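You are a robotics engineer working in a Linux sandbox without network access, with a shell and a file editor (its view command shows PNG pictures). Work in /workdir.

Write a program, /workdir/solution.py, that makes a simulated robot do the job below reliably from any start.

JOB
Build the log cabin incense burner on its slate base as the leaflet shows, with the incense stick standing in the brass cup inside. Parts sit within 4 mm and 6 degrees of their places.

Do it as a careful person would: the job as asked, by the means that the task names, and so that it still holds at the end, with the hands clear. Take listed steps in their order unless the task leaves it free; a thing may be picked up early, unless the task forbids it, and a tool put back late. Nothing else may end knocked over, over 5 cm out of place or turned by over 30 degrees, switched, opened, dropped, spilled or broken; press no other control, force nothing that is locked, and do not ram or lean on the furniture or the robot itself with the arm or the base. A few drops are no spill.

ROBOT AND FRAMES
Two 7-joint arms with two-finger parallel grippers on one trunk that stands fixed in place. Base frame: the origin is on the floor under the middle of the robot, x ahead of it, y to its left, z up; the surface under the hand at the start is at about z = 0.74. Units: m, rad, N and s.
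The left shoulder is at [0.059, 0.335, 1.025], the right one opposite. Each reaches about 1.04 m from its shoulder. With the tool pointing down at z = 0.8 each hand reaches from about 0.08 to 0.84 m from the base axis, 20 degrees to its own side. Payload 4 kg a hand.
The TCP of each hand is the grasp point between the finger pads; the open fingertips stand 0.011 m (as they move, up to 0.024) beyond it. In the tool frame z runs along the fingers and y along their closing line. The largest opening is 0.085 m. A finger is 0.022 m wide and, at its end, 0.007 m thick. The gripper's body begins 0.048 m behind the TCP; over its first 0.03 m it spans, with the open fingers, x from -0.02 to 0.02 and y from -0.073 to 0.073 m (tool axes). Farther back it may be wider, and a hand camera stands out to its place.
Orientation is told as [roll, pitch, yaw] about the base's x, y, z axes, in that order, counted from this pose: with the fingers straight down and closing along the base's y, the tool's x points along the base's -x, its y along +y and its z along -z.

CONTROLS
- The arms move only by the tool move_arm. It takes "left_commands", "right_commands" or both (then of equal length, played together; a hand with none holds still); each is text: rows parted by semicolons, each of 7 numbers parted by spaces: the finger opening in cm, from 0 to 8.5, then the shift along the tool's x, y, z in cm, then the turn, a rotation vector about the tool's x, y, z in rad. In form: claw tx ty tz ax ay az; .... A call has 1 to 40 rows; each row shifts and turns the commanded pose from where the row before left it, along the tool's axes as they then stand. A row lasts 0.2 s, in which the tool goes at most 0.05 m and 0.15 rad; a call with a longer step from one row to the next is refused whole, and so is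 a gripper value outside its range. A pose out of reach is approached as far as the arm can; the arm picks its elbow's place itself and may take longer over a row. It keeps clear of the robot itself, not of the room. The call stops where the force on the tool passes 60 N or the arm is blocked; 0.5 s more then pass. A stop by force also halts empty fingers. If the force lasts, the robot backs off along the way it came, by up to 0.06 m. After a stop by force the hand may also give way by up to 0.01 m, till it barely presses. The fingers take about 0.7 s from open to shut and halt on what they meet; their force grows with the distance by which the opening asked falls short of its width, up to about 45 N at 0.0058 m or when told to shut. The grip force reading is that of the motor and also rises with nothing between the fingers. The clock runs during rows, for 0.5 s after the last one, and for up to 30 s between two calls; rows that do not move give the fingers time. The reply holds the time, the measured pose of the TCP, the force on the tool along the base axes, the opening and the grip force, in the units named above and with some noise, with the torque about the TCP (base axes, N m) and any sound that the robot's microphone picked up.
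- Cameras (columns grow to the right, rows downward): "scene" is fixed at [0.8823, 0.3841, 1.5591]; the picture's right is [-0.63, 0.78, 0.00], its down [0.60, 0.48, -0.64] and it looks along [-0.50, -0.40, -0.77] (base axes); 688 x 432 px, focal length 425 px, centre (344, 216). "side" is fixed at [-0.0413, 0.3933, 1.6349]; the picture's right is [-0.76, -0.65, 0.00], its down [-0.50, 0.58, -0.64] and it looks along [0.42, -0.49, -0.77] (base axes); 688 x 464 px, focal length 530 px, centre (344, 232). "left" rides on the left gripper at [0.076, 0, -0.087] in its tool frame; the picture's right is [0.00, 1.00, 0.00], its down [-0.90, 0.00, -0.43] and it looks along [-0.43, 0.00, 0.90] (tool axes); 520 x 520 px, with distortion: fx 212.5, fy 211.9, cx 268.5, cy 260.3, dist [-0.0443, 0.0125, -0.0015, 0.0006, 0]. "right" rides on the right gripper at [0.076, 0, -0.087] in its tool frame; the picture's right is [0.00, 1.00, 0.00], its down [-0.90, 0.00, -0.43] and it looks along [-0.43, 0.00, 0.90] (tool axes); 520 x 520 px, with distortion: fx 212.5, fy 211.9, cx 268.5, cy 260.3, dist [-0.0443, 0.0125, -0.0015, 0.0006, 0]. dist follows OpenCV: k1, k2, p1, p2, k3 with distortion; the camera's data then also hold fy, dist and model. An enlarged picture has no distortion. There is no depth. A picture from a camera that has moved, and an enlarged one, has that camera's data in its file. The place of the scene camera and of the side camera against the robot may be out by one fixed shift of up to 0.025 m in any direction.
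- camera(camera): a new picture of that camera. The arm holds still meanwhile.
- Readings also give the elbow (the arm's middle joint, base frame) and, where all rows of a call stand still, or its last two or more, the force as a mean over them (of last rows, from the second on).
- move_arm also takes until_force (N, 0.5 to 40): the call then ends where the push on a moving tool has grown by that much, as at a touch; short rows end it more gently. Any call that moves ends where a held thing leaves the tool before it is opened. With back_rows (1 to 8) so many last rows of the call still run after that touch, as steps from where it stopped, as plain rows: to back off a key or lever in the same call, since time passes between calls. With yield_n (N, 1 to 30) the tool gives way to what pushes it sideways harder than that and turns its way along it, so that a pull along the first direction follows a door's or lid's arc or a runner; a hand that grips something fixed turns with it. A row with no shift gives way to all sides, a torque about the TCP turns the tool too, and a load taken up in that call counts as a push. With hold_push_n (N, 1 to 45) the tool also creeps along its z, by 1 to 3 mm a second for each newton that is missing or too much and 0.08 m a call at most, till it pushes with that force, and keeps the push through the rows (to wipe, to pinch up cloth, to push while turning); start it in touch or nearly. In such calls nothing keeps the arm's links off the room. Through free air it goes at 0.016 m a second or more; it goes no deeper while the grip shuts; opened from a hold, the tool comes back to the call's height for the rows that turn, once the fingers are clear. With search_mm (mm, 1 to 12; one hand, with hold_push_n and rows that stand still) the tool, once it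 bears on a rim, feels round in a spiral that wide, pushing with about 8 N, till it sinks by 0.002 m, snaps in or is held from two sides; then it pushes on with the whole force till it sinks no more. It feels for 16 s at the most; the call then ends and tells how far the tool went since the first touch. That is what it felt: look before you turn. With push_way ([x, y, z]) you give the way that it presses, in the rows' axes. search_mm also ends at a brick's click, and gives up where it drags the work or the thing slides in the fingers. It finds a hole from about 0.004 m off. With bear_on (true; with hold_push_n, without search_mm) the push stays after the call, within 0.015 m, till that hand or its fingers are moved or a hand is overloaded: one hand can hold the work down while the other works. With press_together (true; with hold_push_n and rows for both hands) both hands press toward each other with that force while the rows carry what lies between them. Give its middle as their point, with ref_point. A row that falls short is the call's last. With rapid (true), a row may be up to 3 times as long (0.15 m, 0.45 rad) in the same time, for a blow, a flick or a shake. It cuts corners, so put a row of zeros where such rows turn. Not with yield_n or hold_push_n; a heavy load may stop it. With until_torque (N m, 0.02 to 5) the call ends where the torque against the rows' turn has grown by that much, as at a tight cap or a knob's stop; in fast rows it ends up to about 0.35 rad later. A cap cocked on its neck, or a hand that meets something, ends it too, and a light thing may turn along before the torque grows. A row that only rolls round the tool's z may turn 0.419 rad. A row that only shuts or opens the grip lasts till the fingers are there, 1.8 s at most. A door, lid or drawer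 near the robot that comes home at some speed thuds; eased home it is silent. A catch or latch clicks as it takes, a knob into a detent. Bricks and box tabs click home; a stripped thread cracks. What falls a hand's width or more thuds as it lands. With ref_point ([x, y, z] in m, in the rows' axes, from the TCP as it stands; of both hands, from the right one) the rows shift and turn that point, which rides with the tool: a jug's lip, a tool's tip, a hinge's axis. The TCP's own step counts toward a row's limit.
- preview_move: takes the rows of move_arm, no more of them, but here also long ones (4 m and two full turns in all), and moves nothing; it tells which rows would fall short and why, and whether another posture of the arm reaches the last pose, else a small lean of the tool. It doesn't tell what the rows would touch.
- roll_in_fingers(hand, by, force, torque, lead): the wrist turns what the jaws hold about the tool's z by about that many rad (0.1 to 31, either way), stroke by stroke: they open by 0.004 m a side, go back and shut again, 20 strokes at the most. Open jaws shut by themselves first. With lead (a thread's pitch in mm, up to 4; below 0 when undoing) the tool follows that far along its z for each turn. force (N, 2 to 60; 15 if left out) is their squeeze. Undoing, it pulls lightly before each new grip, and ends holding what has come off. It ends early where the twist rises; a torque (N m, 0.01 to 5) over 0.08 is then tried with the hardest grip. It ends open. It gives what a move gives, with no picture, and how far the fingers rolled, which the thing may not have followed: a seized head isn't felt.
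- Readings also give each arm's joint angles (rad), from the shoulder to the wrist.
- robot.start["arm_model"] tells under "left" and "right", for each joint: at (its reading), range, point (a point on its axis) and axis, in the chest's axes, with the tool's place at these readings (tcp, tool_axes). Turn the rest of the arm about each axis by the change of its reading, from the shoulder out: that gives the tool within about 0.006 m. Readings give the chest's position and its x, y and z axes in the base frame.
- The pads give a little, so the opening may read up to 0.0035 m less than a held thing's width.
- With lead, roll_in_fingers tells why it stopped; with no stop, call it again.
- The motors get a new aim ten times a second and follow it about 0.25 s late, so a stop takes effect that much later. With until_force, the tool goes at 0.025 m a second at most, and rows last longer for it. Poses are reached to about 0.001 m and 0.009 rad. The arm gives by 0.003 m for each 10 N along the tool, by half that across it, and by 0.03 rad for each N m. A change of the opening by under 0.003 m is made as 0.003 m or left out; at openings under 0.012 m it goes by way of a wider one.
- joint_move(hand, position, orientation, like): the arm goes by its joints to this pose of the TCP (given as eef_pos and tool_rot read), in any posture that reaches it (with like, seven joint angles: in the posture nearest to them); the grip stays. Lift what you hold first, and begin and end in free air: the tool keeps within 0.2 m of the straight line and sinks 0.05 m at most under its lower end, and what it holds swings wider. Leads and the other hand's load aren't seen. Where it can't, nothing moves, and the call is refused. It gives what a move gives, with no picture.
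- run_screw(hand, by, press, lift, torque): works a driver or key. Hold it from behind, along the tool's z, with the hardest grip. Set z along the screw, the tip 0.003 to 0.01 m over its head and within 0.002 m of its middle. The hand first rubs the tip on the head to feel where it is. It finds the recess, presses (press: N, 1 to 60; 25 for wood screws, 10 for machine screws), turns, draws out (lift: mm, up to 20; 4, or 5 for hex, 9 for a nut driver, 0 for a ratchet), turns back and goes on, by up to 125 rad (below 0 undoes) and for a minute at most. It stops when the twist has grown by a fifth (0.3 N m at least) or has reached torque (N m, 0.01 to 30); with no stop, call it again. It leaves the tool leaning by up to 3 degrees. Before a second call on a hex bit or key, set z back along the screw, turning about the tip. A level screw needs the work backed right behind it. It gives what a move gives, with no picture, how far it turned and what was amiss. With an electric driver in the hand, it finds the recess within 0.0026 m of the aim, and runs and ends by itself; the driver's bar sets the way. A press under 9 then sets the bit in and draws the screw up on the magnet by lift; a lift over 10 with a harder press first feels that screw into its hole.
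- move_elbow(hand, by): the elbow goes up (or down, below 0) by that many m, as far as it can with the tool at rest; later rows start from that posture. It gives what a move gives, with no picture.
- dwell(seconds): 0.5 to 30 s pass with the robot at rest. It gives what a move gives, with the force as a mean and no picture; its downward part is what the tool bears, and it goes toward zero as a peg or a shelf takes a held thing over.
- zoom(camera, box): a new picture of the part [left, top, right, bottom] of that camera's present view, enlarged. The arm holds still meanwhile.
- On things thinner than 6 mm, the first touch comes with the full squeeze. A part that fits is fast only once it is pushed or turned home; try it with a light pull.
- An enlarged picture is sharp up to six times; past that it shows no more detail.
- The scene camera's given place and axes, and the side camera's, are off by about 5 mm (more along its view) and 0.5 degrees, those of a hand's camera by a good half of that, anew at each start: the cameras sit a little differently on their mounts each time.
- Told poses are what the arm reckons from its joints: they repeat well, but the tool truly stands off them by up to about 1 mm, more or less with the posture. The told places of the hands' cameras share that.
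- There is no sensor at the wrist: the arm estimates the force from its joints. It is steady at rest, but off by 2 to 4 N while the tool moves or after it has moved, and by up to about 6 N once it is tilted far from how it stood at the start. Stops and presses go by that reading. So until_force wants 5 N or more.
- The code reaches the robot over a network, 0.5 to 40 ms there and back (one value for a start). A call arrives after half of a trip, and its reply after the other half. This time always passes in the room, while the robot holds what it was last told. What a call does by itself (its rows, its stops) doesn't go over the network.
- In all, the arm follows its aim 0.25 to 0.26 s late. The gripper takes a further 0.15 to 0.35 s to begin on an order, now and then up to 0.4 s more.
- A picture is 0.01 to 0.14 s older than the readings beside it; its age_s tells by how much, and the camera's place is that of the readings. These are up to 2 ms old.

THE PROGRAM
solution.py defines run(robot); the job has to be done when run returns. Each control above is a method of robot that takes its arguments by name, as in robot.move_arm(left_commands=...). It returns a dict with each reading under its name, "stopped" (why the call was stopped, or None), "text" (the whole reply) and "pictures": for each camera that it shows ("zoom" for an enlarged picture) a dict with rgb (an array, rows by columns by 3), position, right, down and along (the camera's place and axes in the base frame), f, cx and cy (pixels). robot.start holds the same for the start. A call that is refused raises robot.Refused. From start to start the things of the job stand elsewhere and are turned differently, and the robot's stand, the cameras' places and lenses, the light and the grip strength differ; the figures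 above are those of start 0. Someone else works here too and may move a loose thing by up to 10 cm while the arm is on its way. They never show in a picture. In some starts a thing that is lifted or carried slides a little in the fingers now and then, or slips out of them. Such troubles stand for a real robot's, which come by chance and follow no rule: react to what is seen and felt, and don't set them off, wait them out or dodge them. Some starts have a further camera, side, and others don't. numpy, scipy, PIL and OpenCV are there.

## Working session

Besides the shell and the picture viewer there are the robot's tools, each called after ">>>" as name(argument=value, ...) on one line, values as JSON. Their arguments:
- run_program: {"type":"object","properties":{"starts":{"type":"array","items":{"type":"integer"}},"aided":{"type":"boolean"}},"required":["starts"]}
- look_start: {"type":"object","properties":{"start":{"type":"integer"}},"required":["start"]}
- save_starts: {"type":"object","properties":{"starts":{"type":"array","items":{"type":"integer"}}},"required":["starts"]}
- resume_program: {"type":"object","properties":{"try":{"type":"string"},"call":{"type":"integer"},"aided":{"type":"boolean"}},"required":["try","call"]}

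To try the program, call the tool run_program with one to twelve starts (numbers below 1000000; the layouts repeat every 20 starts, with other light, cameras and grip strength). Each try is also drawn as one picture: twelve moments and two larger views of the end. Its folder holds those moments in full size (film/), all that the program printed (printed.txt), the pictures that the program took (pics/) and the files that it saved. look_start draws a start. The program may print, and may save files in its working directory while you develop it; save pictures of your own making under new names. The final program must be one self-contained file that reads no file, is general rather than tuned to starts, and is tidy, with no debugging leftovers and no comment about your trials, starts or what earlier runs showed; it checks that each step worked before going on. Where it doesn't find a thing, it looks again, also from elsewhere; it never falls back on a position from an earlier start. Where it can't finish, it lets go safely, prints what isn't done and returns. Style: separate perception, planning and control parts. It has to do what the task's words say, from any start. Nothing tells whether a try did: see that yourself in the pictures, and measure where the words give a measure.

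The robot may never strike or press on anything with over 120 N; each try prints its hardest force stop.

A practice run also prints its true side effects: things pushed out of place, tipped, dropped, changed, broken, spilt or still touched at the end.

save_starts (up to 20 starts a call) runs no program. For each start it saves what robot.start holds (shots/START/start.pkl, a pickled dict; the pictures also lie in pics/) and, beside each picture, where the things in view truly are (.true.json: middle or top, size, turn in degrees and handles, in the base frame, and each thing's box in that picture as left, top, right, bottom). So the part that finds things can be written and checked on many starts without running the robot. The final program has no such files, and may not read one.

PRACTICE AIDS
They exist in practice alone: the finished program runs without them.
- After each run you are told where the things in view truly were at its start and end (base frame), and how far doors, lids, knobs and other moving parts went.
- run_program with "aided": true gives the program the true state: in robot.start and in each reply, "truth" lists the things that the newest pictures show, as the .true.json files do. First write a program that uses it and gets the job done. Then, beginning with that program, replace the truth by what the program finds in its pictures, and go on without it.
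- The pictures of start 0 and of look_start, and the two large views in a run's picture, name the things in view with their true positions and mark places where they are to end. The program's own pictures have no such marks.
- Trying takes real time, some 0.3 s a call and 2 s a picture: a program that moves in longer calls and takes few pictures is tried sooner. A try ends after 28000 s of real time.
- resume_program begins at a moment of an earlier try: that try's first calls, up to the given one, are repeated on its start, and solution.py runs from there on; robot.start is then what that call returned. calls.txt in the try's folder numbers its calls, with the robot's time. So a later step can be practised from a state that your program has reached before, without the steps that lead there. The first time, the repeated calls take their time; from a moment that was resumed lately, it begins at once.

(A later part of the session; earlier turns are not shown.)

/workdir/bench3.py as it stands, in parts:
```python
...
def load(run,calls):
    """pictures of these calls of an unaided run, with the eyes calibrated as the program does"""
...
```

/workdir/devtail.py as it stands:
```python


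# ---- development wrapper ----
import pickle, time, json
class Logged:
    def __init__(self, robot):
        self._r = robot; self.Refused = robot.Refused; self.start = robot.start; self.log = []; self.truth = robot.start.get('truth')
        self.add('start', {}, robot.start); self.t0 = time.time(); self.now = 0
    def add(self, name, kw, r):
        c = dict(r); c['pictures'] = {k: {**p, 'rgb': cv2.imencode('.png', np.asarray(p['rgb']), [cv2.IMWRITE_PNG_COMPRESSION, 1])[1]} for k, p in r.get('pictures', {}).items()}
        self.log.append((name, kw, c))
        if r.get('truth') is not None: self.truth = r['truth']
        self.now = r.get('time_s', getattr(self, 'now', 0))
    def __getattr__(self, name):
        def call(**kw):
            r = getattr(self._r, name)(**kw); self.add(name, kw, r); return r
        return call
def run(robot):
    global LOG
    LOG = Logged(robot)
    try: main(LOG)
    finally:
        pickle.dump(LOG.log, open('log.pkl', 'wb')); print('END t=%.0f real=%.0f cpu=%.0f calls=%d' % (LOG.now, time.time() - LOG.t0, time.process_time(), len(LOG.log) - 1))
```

```bash
cd /workdir; cat errs2.py; cat src/62_scene.py; sed -n 60,163p src/20_kit.py; ls runs | tr '\n' ' '
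```

```text
import pickle,glob,sys,numpy as np
from scipy.spatial.transform import Rotation
TG={'incense stick':[(0,0,33.5)],'short notched log':[(x,0,z) for x in(-70,70) for z in(29,55)],'long notched log':[(0,y,z) for y in(-50,50) for z in(42,68)],
'cabin gable':[(x,0,99.5) for x in(-70,70)],'cabin doorway':[(0,-80.7,44)],'cabin roof':[(0,0,121)],'stone chimney':[(0,0,170)]}
rows={}
for d in sys.argv[1:]:
    try: L=pickle.load(open(d+'/log.pkl','rb'))
    except Exception: continue
    base=[t for _,_,r in L for t in r.get('truth') or [] if t['name']=='slate base'][-1]
    a=np.radians(base['yaw']); R=np.array([[np.cos(a),-np.sin(a),0],[np.sin(a),np.cos(a),0],[0,0,1]]); o=np.array(base['centre'])+R@[0,0.0137,0]; o[2]=0.74
    done=set(); last=L[0][2]; prev=None; rel=None
    for i,(n,k,r) in enumerate(L):
        if 'time_s' in r:
            for s in('left','right'):
                if last[s+'_grasp_force']>12 and r[s+'_grasp_force']<5 and r[s+'_finger_gap']>last[s+'_finger_gap']+0.004: rel=(s,last,i)
            last=r
        if rel and r.get('truth'):
            s,q,j=rel; rel=None; T=Rotation.from_euler('xyz',q[s+'_tool_rot']).as_matrix()@np.diag([-1.,1,-1]); p0=np.array(q[s+'_eef_pos'])
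            best=None
            for t in r['truth']:
                for g in TG.get(t['name'],[]):
                    G=o+R@np.array(g)/1000; e=(np.array(t['centre'])-G)*1000
                    if np.linalg.norm(e)<6 and np.linalg.norm(G[:2]-p0[:2])<0.02 and (best is None or G[2]>best[2]): best=(t['name'],e,G[2])
            if best:
                x=T[:,0]*[1,1,0]; x/=np.linalg.norm(x); y=np.array([x[1],-x[0],0])
                rows.setdefault(best[0],[]).append((d[5:],s,j,best[1]@x,best[1]@y,best[1][2],np.degrees(np.arcsin(T[2,0])),np.degrees(np.arcsin(T[2,1]))))
for n,v in rows.items():
    e=np.array([x[3:6] for x in v]); print(n,len(v),'mean',e.mean(0).round(2),'sd',e.std(0).round(2),'max',np.linalg.norm(e,axis=1).max().round(1))
    if n in('cabin roof','cabin gable'):
        for x in v:
            if n=='cabin roof' or np.hypot(x[3],x[4])>1.5: print('    ',*x[:3],np.round(x[3:],1))


# ---------------------------------------------------------------------------
# Planning: the leaflet's steps and the state of the table
# ---------------------------------------------------------------------------

SEATED = 0.0035


class Slot:
    """A part's place on the base, and the offset from which it is let down (mm, degrees)."""

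    def __init__(self, kind, x, y, z, turned=0, entry=(0, 0, 20)):
        self.kind = kind
        self.place = pose(np.array([x, y, z]) * MM) @ about("z", turned)
        self.entry = np.array(entry) * MM


def course(number):
    height = SLATE_TOP + number * COURSE
    if number % 2:
        return [Slot(SHORT_LOG, x, 0, height, 90) for x in both(SHORT_WALL)]
    return [Slot(LONG_LOG, 0, y, height) for y in both(LONG_WALL)]


STEPS = [[Slot(STICK, 0, 0, 18.5, entry=(0, 0, 15))],
         course(1), course(2), course(3), course(4),
         [Slot(DOORWAY, 0, -80.7, SLATE_TOP, entry=(0, -3, 12))],
         [Slot(GABLE, x, 0, SLATE_TOP + 4 * COURSE, 90) for x in both(SHORT_WALL)],
         [Slot(ROOF, 0, 0, EAVES, entry=(0, 0, 22))],
         [Slot(CHIMNEY, 0, 0, EAVES + 78)]]
SLOTS = [slot for step in STEPS for slot in step]


def cloud_of(finds):
    return np.vstack([np.empty((0, 3))] + [apply(find.pose, find.kind.skin) for find in finds])


class Scene:
    """What is believed to stand where."""

    def __init__(self):
        self.table = WORK_AREA
        self.base = None
        self.built = []
        self.loose = []

    def cabin(self):
        """The base and what is built on it, as one rigid shape."""
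        return BASE.shape + [(slot.kind.solid, slot.place) for slot in self.built]

    def guide(self):
        """The shape by which the next part is aimed, and the rest of the cabin. As the roof can slide along
        its ridge, it is aimed by the slate alone, and the chimney by the roof alone."""
        cabin, kinds = self.cabin(), [slot.kind for slot in self.open_slots()]
        only = BASE if ROOF in kinds else ROOF if CHIMNEY in kinds else None
        if only is None:
            return cabin, []
        return ([piece for piece in cabin if piece[0] is only.solid],
                [piece for piece in cabin if piece[0] is not only.solid])

    def finds(self, without=()):
        cabin = [] if self.base is None else [Find(BASE, self.base)]
        cabin += [Find(slot.kind, self.base @ slot.place) for slot in self.built]
        return cabin + [find for find in self.loose if not any(find is other for other in without)]

    def cloud(self, without=()):
        return cloud_of(self.finds(without))

    def add(self, find):
        """Notes a find: as built if it sits in a slot, else as loose."""
        seats = [slot for slot in SLOTS
                 if slot.kind is find.kind and find.kind.mismatch(self.base @ slot.place, find.pose) < SEATED]
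        if not seats:
            self.loose.append(find)
        elif seats[0] not in self.built:
            self.built.append(seats[0])

    def remove(self, find):
        self.loose = [other for other in self.loose if other is not find]

    def loose_of(self, kind):
        return [find for find in self.loose if find.kind is kind]

    def missing(self):
        """The kinds of which a part is not accounted for."""
        kinds = [thing.kind for thing in self.built + self.loose]
        return [kind for kind in PARTS if kinds.count(kind) < kind.count]

    def open_slots(self):
        """The empty slots of the first step that is not done."""
        steps = ([slot for slot in step if slot not in self.built] for step in STEPS)
        return next((step for step in steps if step), [])

    def places(self, kind):
        """Where parts of this kind are still to go."""
        return [self.base @ slot.place for slot in SLOTS if slot.kind is kind and slot not in self.built]

    def exposed(self):
        """The built parts that nothing holds down or hides."""
        def covers(upper, lower):
            if upper.kind is ROOF:
                return lower.kind not in (ROOF, CHIMNEY)
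            higher = upper.kind is GABLE or upper.kind in LOGS and upper.place[2, 3] > lower.place[2, 3]
            return higher and lower.kind in LOGS
        return [slot for slot in self.built if not any(covers(other, slot) for other in self.built)]

    def in_the_way(self):
        """The loose parts that lie on the base or lean on the cabin, the highest first."""
        def over_base(find):
            flat = apply(inverse(self.base) @ find.pose, find.kind.skin)[:, :2]
            return ((flat > BASE.solid.low[:2]) & (flat < BASE.solid.high[:2])).all(1).any()
        strays = [find for find in self.loose if find.rest is None and over_base(find)]
        return sorted(strays, key=lambda find: -apply(find.pose, find.kind.solid.middle)[2])
    for s in (-1, 1):
        pieces.append(Convex(box((s * 63.8, s * 74), y, (2, 8)) + box((s * 65.8, s * 74), y, (0,)), WOOD))
    return pieces


def roof_pieces():
    pieces = [Convex(box(both(105), both(7.3), (60, 73.8)), GREEN),
              Convex(box(both(16), both(16), (58.6, 78)) + box(both(16), both(16), (59,)), STONE),
              Convex(box(both(7), both(7), (77, 89.8)) + box(both(5.5), both(5.5), (92,)), BRASS)]
    for s in (-1, 1):
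        pieces.append(Convex(box(both(105), (s * 86,), (0, 6.1)) + box(both(105), (0,), (59, 66.2)), GREEN))
        pieces.append(Convex(box(both(16), (s * 16,), (52, 60)) + box(both(16), (s * 4,), (60,)), STONE))
    return pieces


def chimney_pieces():
    """A block with rounded edges, as four walls round its dark flue."""
    ball = np.vstack([ring(0.9 * np.cos(a), 0.9 * np.sin(a), 12) for a in np.radians(range(-90, 91, 30))])
    block = np.vstack([corner + ball for corner in np.array(box(both(15.1), both(15.1), (0.9, 33.1)))])
    wall = np.maximum(block, (-16, 7.6, 0))
    walls = [Convex(apply(about("z", heading), wall), STONE) for heading in range(0, 360, 90)]
    return [*walls, Convex(box(both(7.6), both(7.6), (0.2, 33.8)), BLACK)]


def doorway_pieces():
    return [Convex(box(both(22), both(15), (0.3, 15.4)), WOOD), Convex(box(both(18.9), (6.8, 14.9), (14, 56)), RED)]


def stick_pieces():
    return [Convex(ring(6.3, 0) + ring(7, 0.8) + ring(7, 29.2) + ring(6.3, 30), OLIVE)]


def leaflet_pieces():
    return [Convex(box(both(210), both(96), (0,)) + box(both(210), (56, 58), (265,)), STONE)]


class Kind:
    """A kind of thing: its shape, how many there are, the turns that leave it looking the same, and
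    the ways in which it can rest on the table (upright first, then toppled by these turns)."""

    def __init__(self, name, pieces, count=1, folds=1, flips=False, toppled=()):
        self.name, self.count, self.folds = name, count, folds
        self.solid = Solid(pieces)
        self.shape = [(self.solid, np.eye(4))]
        self.skin = self.solid.skin(0.015 if self.solid.radius > 0.2 else 0.006)
        self.hull = Solid([Convex(self.solid.points[ConvexHull(self.solid.points).vertices] / MM, TABLE)])
        turns = [np.eye(4), *(about(*way) for way in toppled)]
        self.rests = [shifted(T, -apply(T, self.hull.points)[:, 2].min() * UP) for T in turns]
        self.symmetries = [about("z", 360 * k / folds) for k in range(folds)]
        if flips:
            over = pose(self.solid.middle) @ about("x", 180) @ pose(-self.solid.middle)
            self.symmetries += [S @ over for S in self.symmetries]

    def mismatch(self, A, B):
        """How far any point of the thing has to move to get from one pose to the other."""
        points = apply(B, self.hull.points)
        return min(np.linalg.norm(apply(A @ S, self.hull.points) - points, axis=1).max() for S in self.symmetries)


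BASE = Kind("slate base", base_pieces())
STICK = Kind("incense stick", stick_pieces(), folds=20, flips=True, toppled=[("x", 90)])
SHORT_LOG = Kind("short log", log_pieces(77, LONG_WALL), count=4, folds=2, flips=True, toppled=[("x", 90), ("x", 45)])
LONG_LOG = Kind("long log", log_pieces(97, SHORT_WALL), count=4, folds=2, flips=True, toppled=[("x", 90), ("x", 45)])
DOORWAY = Kind("doorway", doorway_pieces(), toppled=[("x", -90), ("x", 118), ("y", 94), ("y", -94)])
GABLE = Kind("gable", gable_pieces(), count=2, folds=2, toppled=[("x", 90), ("y", 145)])
ROOF = Kind("roof", roof_pieces(), folds=2, toppled=[("x", 133)])
CHIMNEY = Kind("chimney", chimney_pieces(), folds=4, flips=True, toppled=[("x", 90)])
LEAFLET = Kind("leaflet", leaflet_pieces())
PARTS = (ROOF, GABLE, LONG_LOG, SHORT_LOG, DOORWAY, CHIMNEY, STICK)
LOGS = (SHORT_LOG, LONG_LOG)


def fingertip(gap):
    """How far the fingertips stand beyond the TCP at this opening: they swing on a link."""
    return 0.024 - 0.05715 + np.sqrt(0.05715 ** 2 - max(gap / 2 - 0.005, 0) ** 2)


@functools.cache
def hand_solid(gap_mm, with_camera=True):
    """The gripper and the wrist in the tool frame."""
    h, t = gap_mm / 2, fingertip(gap_mm * MM) / MM
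    hulls = [box(both(21), both(32), (-47,)) + box(both(21), both(40), (-62,)) + ring(40, -80, 8) + ring(42, -140, 8),
             ring(48, -140, 8) + ring(48, -350, 8)]
    for s in (-1, 1):
        def across(*ys):
            return [s * y for y in ys]
        hulls += [box(both(11), across(h, h + 7), (t, t - 38)) + box(both(7.5), across(h + 13.5), (t - 7, t - 38)),
                  box(both(13), across(h + 2, h + 14), (t - 36,)) + box(both(14), across(h + 1, h + 14), (t - 50,))
                  + box(both(14), across(h + 32), (t - 44, t - 58)),
                  box(both(19), across(h + 1, h + 14), (t - 48,)) + box(both(19), across(6, 20), (-82,)),
                  box(both(14), across(h + 22, h + 34), (t - 52,)) + box(both(14), across(36, h / 2 + 58), (-78, -92))]
    if with_camera:
        hulls += [box((58, 104), both(20), (-122, -72)) + box((35,), both(20), (-135, -110)),
                  box((40, 90), both(48), (-185, -148)), box((-60, -30), both(19), (-132, -86))]
    return Solid([Convex(points, BLACK) for points in hulls])


Hand = collections.namedtuple("Hand", "solid skin")


@functools.cache
def hand_kind(gap_mm):
    """A hand as a thing that is in the other hand's way."""
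    return Hand(hand_solid(gap_mm), hand_solid(gap_mm).skin(0.008))
020_start31 021_start31 022_start40 022_start42 022_start43 022_start45 022_start47 022_start55 022_start57 022_start59 023_start59 024_start42 024_start59 024_start61 024_start64 024_start66 024_start73 025_start66 026_start42 027_start81 027_start84 027_start86 027_start88 027_start89 027_start90 027_start91 027_start92 027_start93 027_start94 027_start96 027_start98 028_start100 028_start101 028_start102 028_start103 028_start104 028_start105 028_start106 028_start107 028_start108 028_start109 028_start110 028_start111 029_start112 029_start113 029_start114 029_start115 029_start116 029_start117 029_start118 029_start119 029_start120 029_start121 029_start122 029_start123 030_start114 030_start124 030_start125 030_start126 030_start127 030_start128 030_start129 030_start130 030_start131 030_start132 030_start133 030_start134 031_start125 031_start135 031_start136 031_start137 031_start138 031_start139 031_start140 031_start141 031_start142 031_start143 031_start144 031_start145 032_start146 032_start147 032_start148 032_start149 032_start150 032_start151 032_start152 032_start153 032_start154 032_start155 032_start156 032_start157 mock 
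```

```bash
cd /workdir; sed -n 268,316p runs/032_start157/trace.txt | cut -c1-150
```

```text
 484.1 #300    explain doorway 0.67 [558 44 784] rNone up[0.00 -0.02 1.00];
 484.1 #300 INSPECT 12s True doorway 0.67 [558 44 784] rNone up[0.00 -0.02 1.00]; TRUE None
 484.1 #300    stray 2s incense stick -> incense stick 0.82 [521 -28 774] rNone up[-0.04 -0.03 -1.00];
 504.4 #306    stray 5s incense stick -> incense stick 0.92 [521 -27 774] rNone up[-0.01 0.01 1.00];
 504.4 #306    explain incense stick 0.90 [521 -27 774] rNone up[0.01 0.02 1.00];
 504.4 #306 INSPECT 5s True incense stick 0.90 [521 -27 774] rNone up[0.01 0.02 1.00]; TRUE None
 504.4 #306 reviewed 25s built 12 missing []
 504.4 #306 PICK 0s right roof 0.91 [701 -371 787] r0; of 12 z [0.00 -0.00 -1.00] open 46 cost 0.9
 514.3 #307   move left True  left [-5.3 0.7 0.8] 0.6deg F [0.3 0.7 -0.9] gap 85.3 sq 0
 518.7 #309    fit follow_cabin slate base s0.90 n260 d [-1.7 -0.9 2.1] [0.0 -0.1 -0.4]
 522.4 #311    fit fit_with_ret roof s0.89 n287 d [0.4 -0.4 1.1] [0.0 -0.0 0.0]
 523.6 #313    fit fit_with_ret roof s0.93 n266 d [-0.1 0.2 -0.2] [0.0 -0.0 0.0]
 525.9 #314   move right True  left [-0.0 -0.2 0.1] 0.4deg F [-1.2 0.0 0.7] gap 46.5 sq 0
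 527.5 #315   grasp #14 gap 32.0 sq 18
 527.5 #316    fit sight_load roof s0.91 n213 d [-0.0 0.2 -0.1] [-0.1 0.2 -0.1]
 527.5 #316    fit sight_load roof s0.91 n212 d [-0.0 0.2 -0.1] [-0.1 0.2 -0.1]
 527.5 #316    fit fit_with_ret roof s0.91 n213 d [-0.0 0.2 -0.1] [-0.1 0.2 -0.2]
 534.0 #318    fit sight_load roof s0.94 n205 d [-0.0 -0.0 3.4] [-0.0 -0.1 0.2]
 534.0 #318    fit sight_load roof s0.94 n203 d [-0.1 -0.0 3.6] [-0.0 0.0 0.2]
 534.0 #318    fit fit_with_ret roof s0.93 n203 d [-0.1 -0.0 3.6] [-0.0 0.0 0.2]
 534.0 #319    fit follow_cabin slate base s0.00 n0 d [0.0 0.0 0.0] [0.0 0.0 0.0]
 536.2 #321    fit sight_load roof s0.95 n217 d [-0.0 0.0 0.2] [0.0 0.1 0.0]
 536.2 #321    fit sight_load roof s0.95 n216 d [-0.0 0.0 0.2] [0.0 0.1 0.0]
 536.2 #321    fit fit_with_ret roof s0.95 n217 d [-0.0 0.0 0.2] [0.0 0.1 0.0]
 536.2 #322    fit follow_cabin slate base s0.00 n0 d [0.0 0.0 0.0] [0.0 0.0 0.0]
 538.2 #323   move right True  left [-0.6 0.6 -0.3] 0.4deg F [-0.6 2.8 0.8] gap 32.0 sq 18
 541.2 #326    fit follow_cabin slate base s0.60 n39 d [0.7 -0.3 -0.0] [-0.0 0.0 0.2]
 541.2 #326    explain roof 0.96 [521 -27 863] rNone up[0.00 0.02 1.00];
 541.2 #326 PICK 0s right chimney 0.79 [491 203 757] r0; of 48 z [0.00 0.00 -1.00] open 46 cost 0.6
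 544.6 #328    fit fit_with_ret chimney s0.99 n252 d [-1.7 -0.7 0.3] [-0.0 -0.0 1.4]
 546.4 #330    fit fit_with_ret chimney s0.98 n496 d [-0.0 -0.3 0.8] [-0.0 -0.0 -0.1]
 548.5 #331   move right True  left [-0.4 0.3 -0.2] 0.3deg F [-0.3 1.3 -0.6] gap 46.5 sq 0
 550.1 #332   grasp #15 gap 32.0 sq 19
 550.1 #333    fit sight_load chimney s0.91 n347 d [-0.0 0.2 -0.5] [0.0 0.4 -0.2]
 550.1 #333    fit sight_load chimney s0.91 n345 d [-0.0 0.2 -0.5] [0.0 0.4 -0.2]
 550.1 #333    fit fit_with_ret chimney s0.91 n348 d [-0.0 0.2 -0.5] [-0.0 0.4 -0.3]
 556.1 #335    fit sight_load chimney s0.94 n278 d [-0.0 0.0 -0.0] [-0.0 -0.1 -0.0]
 556.1 #335    fit sight_load chimney s0.94 n279 d [-0.0 0.0 -0.0] [-0.0 -0.1 -0.0]
 556.1 #335    fit fit_with_ret chimney s0.94 n278 d [-0.0 0.0 -0.0] [-0.0 -0.1 -0.0]
 556.1 #336    fit follow_cabin roof s0.74 n296 d [0.2 0.3 -0.9] [0.1 -0.3 -0.3]
 557.9 #338    fit sight_load chimney s0.95 n288 d [0.0 0.0 -0.0] [-0.0 -0.0 -0.0]
 557.9 #338    fit sight_load chimney s0.96 n293 d [0.0 0.0 -0.0] [-0.0 -0.0 -0.0]
 557.9 #338    fit fit_with_ret chimney s0.96 n292 d [0.0 0.0 -0.0] [-0.0 -0.0 -0.0]
 557.9 #339    fit follow_cabin roof s0.89 n268 d [0.1 -0.2 -0.5] [0.2 -0.2 -0.0]
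 560.2 #340   move right True  left [-0.6 0.7 -0.7] 0.2deg F [-1.4 -0.3 0.8] gap 32.0 sq 19
 562.8 #343    fit follow_cabin roof s0.91 n266 d [-0.0 0.2 -0.2] [-0.0 -0.0 0.1]
 562.8 #343    explain chimney 0.95 [521 -26 911] rNone up[0.00 0.01 1.00];
 564.3 #344 REVIEW [520 -28] 0.55
 573.1 #352    fit fitted slate base s0.89 n292 d [0.2 -0.0 0.0] [0.1 0.0 0.1]
```

```bash
cd /workdir; python3 errs2.py runs/022_* runs/024_* runs/027_* | cut -c1-120; python3 - <<'E'
import pickle
L=pickle.load(open('/workdir/runs/027_start81/log.pkl','rb'))
print([r['truth'][:2] for _,_,r in L if r.get('truth')][-1])
E
```

```text
incense stick 26 mean [0.45 0.17 0.5 ] sd [0.66 0.55 0.  ] max 1.8
short notched log 102 mean [0.11 0.04 0.  ] sd [0.77 0.62 0.  ] max 2.1
long notched log 103 mean [ 0.23 -0.14  0.  ] sd [0.75 0.56 0.  ] max 2.3
cabin doorway 25 mean [ 0.28 -0.27  0.  ] sd [0.5  0.67 0.  ] max 1.9
cabin gable 52 mean [-0.35 -0.11  0.5 ] sd [0.94 0.84 0.  ] max 2.8
     022_start42 left 267 [-1.3 -2.2  0.5  0.8  0.8]
     022_start47 left 330 [ 0.9 -1.4  0.5  0.7 -0.3]
     022_start55 left 313 [-2.5 -1.2  0.5  1.3  0.5]
     022_start59 left 296 [-0.2 -1.5  0.5  0.6  0.6]
     022_start59 left 359 [-2.3 -1.3  0.5 13.1 -0.2]
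     024_start59 left 301 [ 0.8 -1.6  0.5  1.1  0.6]
     024_start61 left 298 [-1.5 -0.8  0.5  0.9  0.4]
     024_start73 left 527 [-1.7  1.   0.5  0.9 -0.3]
     027_start84 left 238 [-1.5  1.1  0.5  0.2 -0.3]
     027_start86 left 224 [-1.5  1.6  0.5  0.9 -0.2]
     027_start89 left 306 [-1.7  0.2  0.5  0.9 -0.1]
     027_start92 left 217 [-1.6 -1.   0.5  0.4  0. ]
     027_start93 left 250 [-1.7  0.   0.5  0.8 -0.4]
     027_start96 left 218 [-1.5 -0.6  0.5  1.2  0.1]
cabin roof 25 mean [0.21 0.1  0.  ] sd [0.78 0.74 0.  ] max 2.0
     022_start40 right 270 [-0.8  0.4  0.   0.4 -0.2]
     022_start42 right 319 [-0.1  1.6  0.   0.4 -0.2]
     022_start43 right 416 [ 0.8 -0.7  0.   0.   0.2]
     022_start45 right 302 [-0.5 -0.3  0.   0.1 -0.1]
     022_start47 right 371 [ 0.2 -0.3  0.  -0.4 -0.3]
     022_start55 right 371 [ 1.2 -0.7  0.  -0.2  0.4]
     022_start57 right 300 [ 1.7  0.1  0.  -0.3 -0.3]
     022_start59 right 394 [-0.4  0.7  0.   0.7 -0.2]
     024_start59 right 439 [-0.4  0.7  0.   0.2 -0.4]
     024_start61 right 393 [ 0.7 -0.4  0.  -0.2 -0.1]
     024_start64 right 485 [ 0.5 -0.6  0.  -2.6  0.2]
     024_start66 right 535 [ 0.2 -0.6  0.  -0.3  0.1]
     024_start73 right 562 [ 1.   1.7  0.   0.1 -0.8]
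     027_start81 right 269 [ 0.7 -0.4  0.   0.1 -0. ]
     027_start84 right 273 [-0.2 -0.4  0.  -0.1 -0.5]
     027_start86 right 277 [ 1.   0.6  0.  -0.5 -0.2]
     027_start88 right 269 [-0.8 -0.3  0.   0.6  0.2]
     027_start89 right 364 [-1.5 -0.2  0.   0.5 -0.5]
     027_start90 right 275 [ 0.  -0.7  0.  -0.6  0.4]
     027_start91 right 376 [ 1.3 -0.4  0.   0.   0. ]
     027_start92 right 275 [-0.9  0.7  0.  -0.2 -0.1]
     027_start93 right 544 [ 1.   0.7  0.  -0.2  0.3]
     027_start94 right 316 [ 0.8 -0.7  0.  -0.   0.2]
     027_start96 right 276 [-0.2  1.3  0.  12.6 -0.1]
     027_start98 right 270 [ 0.   0.7  0.   0.3 -0.4]
stone chimney 22 mean [0.2  0.11 0.  ] sd [0.96 0.98 0.  ] max 2.5
[{'name': 'slate base', 'centre': [0.594, 0.006, 0.754], 'size': [0.23, 0.197, 0.029], 'yaw': -170.0, 'tilt': 0, 'foot_top_z': [0.74, 0.769]}, {'name': 'incense stick', 'centre': [0.597, -0.007, 0.774], 'size': [0.014, 0.014, 0.03], 'yaw': -86.0, 'tilt': 0, 'foot_top_z': [0.759, 0.789]}]
```

```bash
cd /workdir && ls && cat build.sh && wc -l src/*.py && diff -r src src_v8 && echo same; awk 'length>120' src/*.py
```

```text
all.txt
bench
bench.py
bench2.py
bench3.py
body.py
build.sh
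chk.py
close0.pkl
close1.pkl
col.pkl
col2.pkl
col3.pkl
course.py
dev.py
devlib.py
devtail.py
dims.pkl
errs.py
errs2.py
handb
joints.pkl
joints.py
lay.py
m1.png
m2.png
margins.py
meas.py
measstate.pkl
mkhand.py
mkresume.py
mock.py
mock_events.py
mockrun
mont.py
pics
record.py
replay.py
resume.pkl
roof59.pkl
runs
shots
show.py
solution.py
src
src_v1
src_v2
src_v3
src_v4
src_v5
src_v6
src_v7
src_v8
stage.pkl
stage.py
start0
sub.py
t1.py
t10.py
t11.py
t12.py
t13.py
t14.py
t15.py
t16.py
t17.py
t18.py
t19.py
t2.py
t20.py
t21.py
t22.py
t23.py
t24.py
t25.py
t26.py
t27.py
t28.py
t3.py
t30.py
t31.py
t32.py
t33.py
t34.py
t35.py
t36.py
t37.py
t38.py
t39.py
t4.py
t40.py
t41.py
t42.py
t43.py
t44.py
t45.py
t46.py
t47.py
t48.py
t49.py
t5.py
t50.py
t51.py
t52.py
t53.py
t54.py
t55.py
t56.py
t57.py
t58.py
t59.py
t6.py
t60.py
t61.py
t62.py
t63.py
t64.py
t65.py
t66.py
t67.py
t68.py
t7.py
t8.py
t9.py
v.py
x_drop.py
x_hand.py
x_resume.py
x_survey.py
x_trace.py
#!/bin/bash
# build.sh            -> final program;  build.sh x.py -> dev program with logging wrapper and x.py's overrides
cd /workdir
if [ -z "$1" ]; then cat src/*.py > solution.py; else (cat src/*.py | sed 's/^def run(robot)/def main(robot)/'; cat devtail.py; echo; cat "$@") > solution.py; fi
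python3 -c "import ast;ast.parse(open('solution.py').read())" && wc -l solution.py
    13 src/00_head.py
     3 src/05_materials.py
   158 src/10_geometry.py
   163 src/20_kit.py
   155 src/30_pictures.py
   155 src/40_fit.py
   196 src/50_search.py
   138 src/52_strays.py
    79 src/60_reach.py
   114 src/62_scene.py
    99 src/64_grips.py
   202 src/66_plan.py
    45 src/68_paths.py
   191 src/70_control.py
   222 src/75_lookout.py
   253 src/80_job.py
  2186 total
same
```

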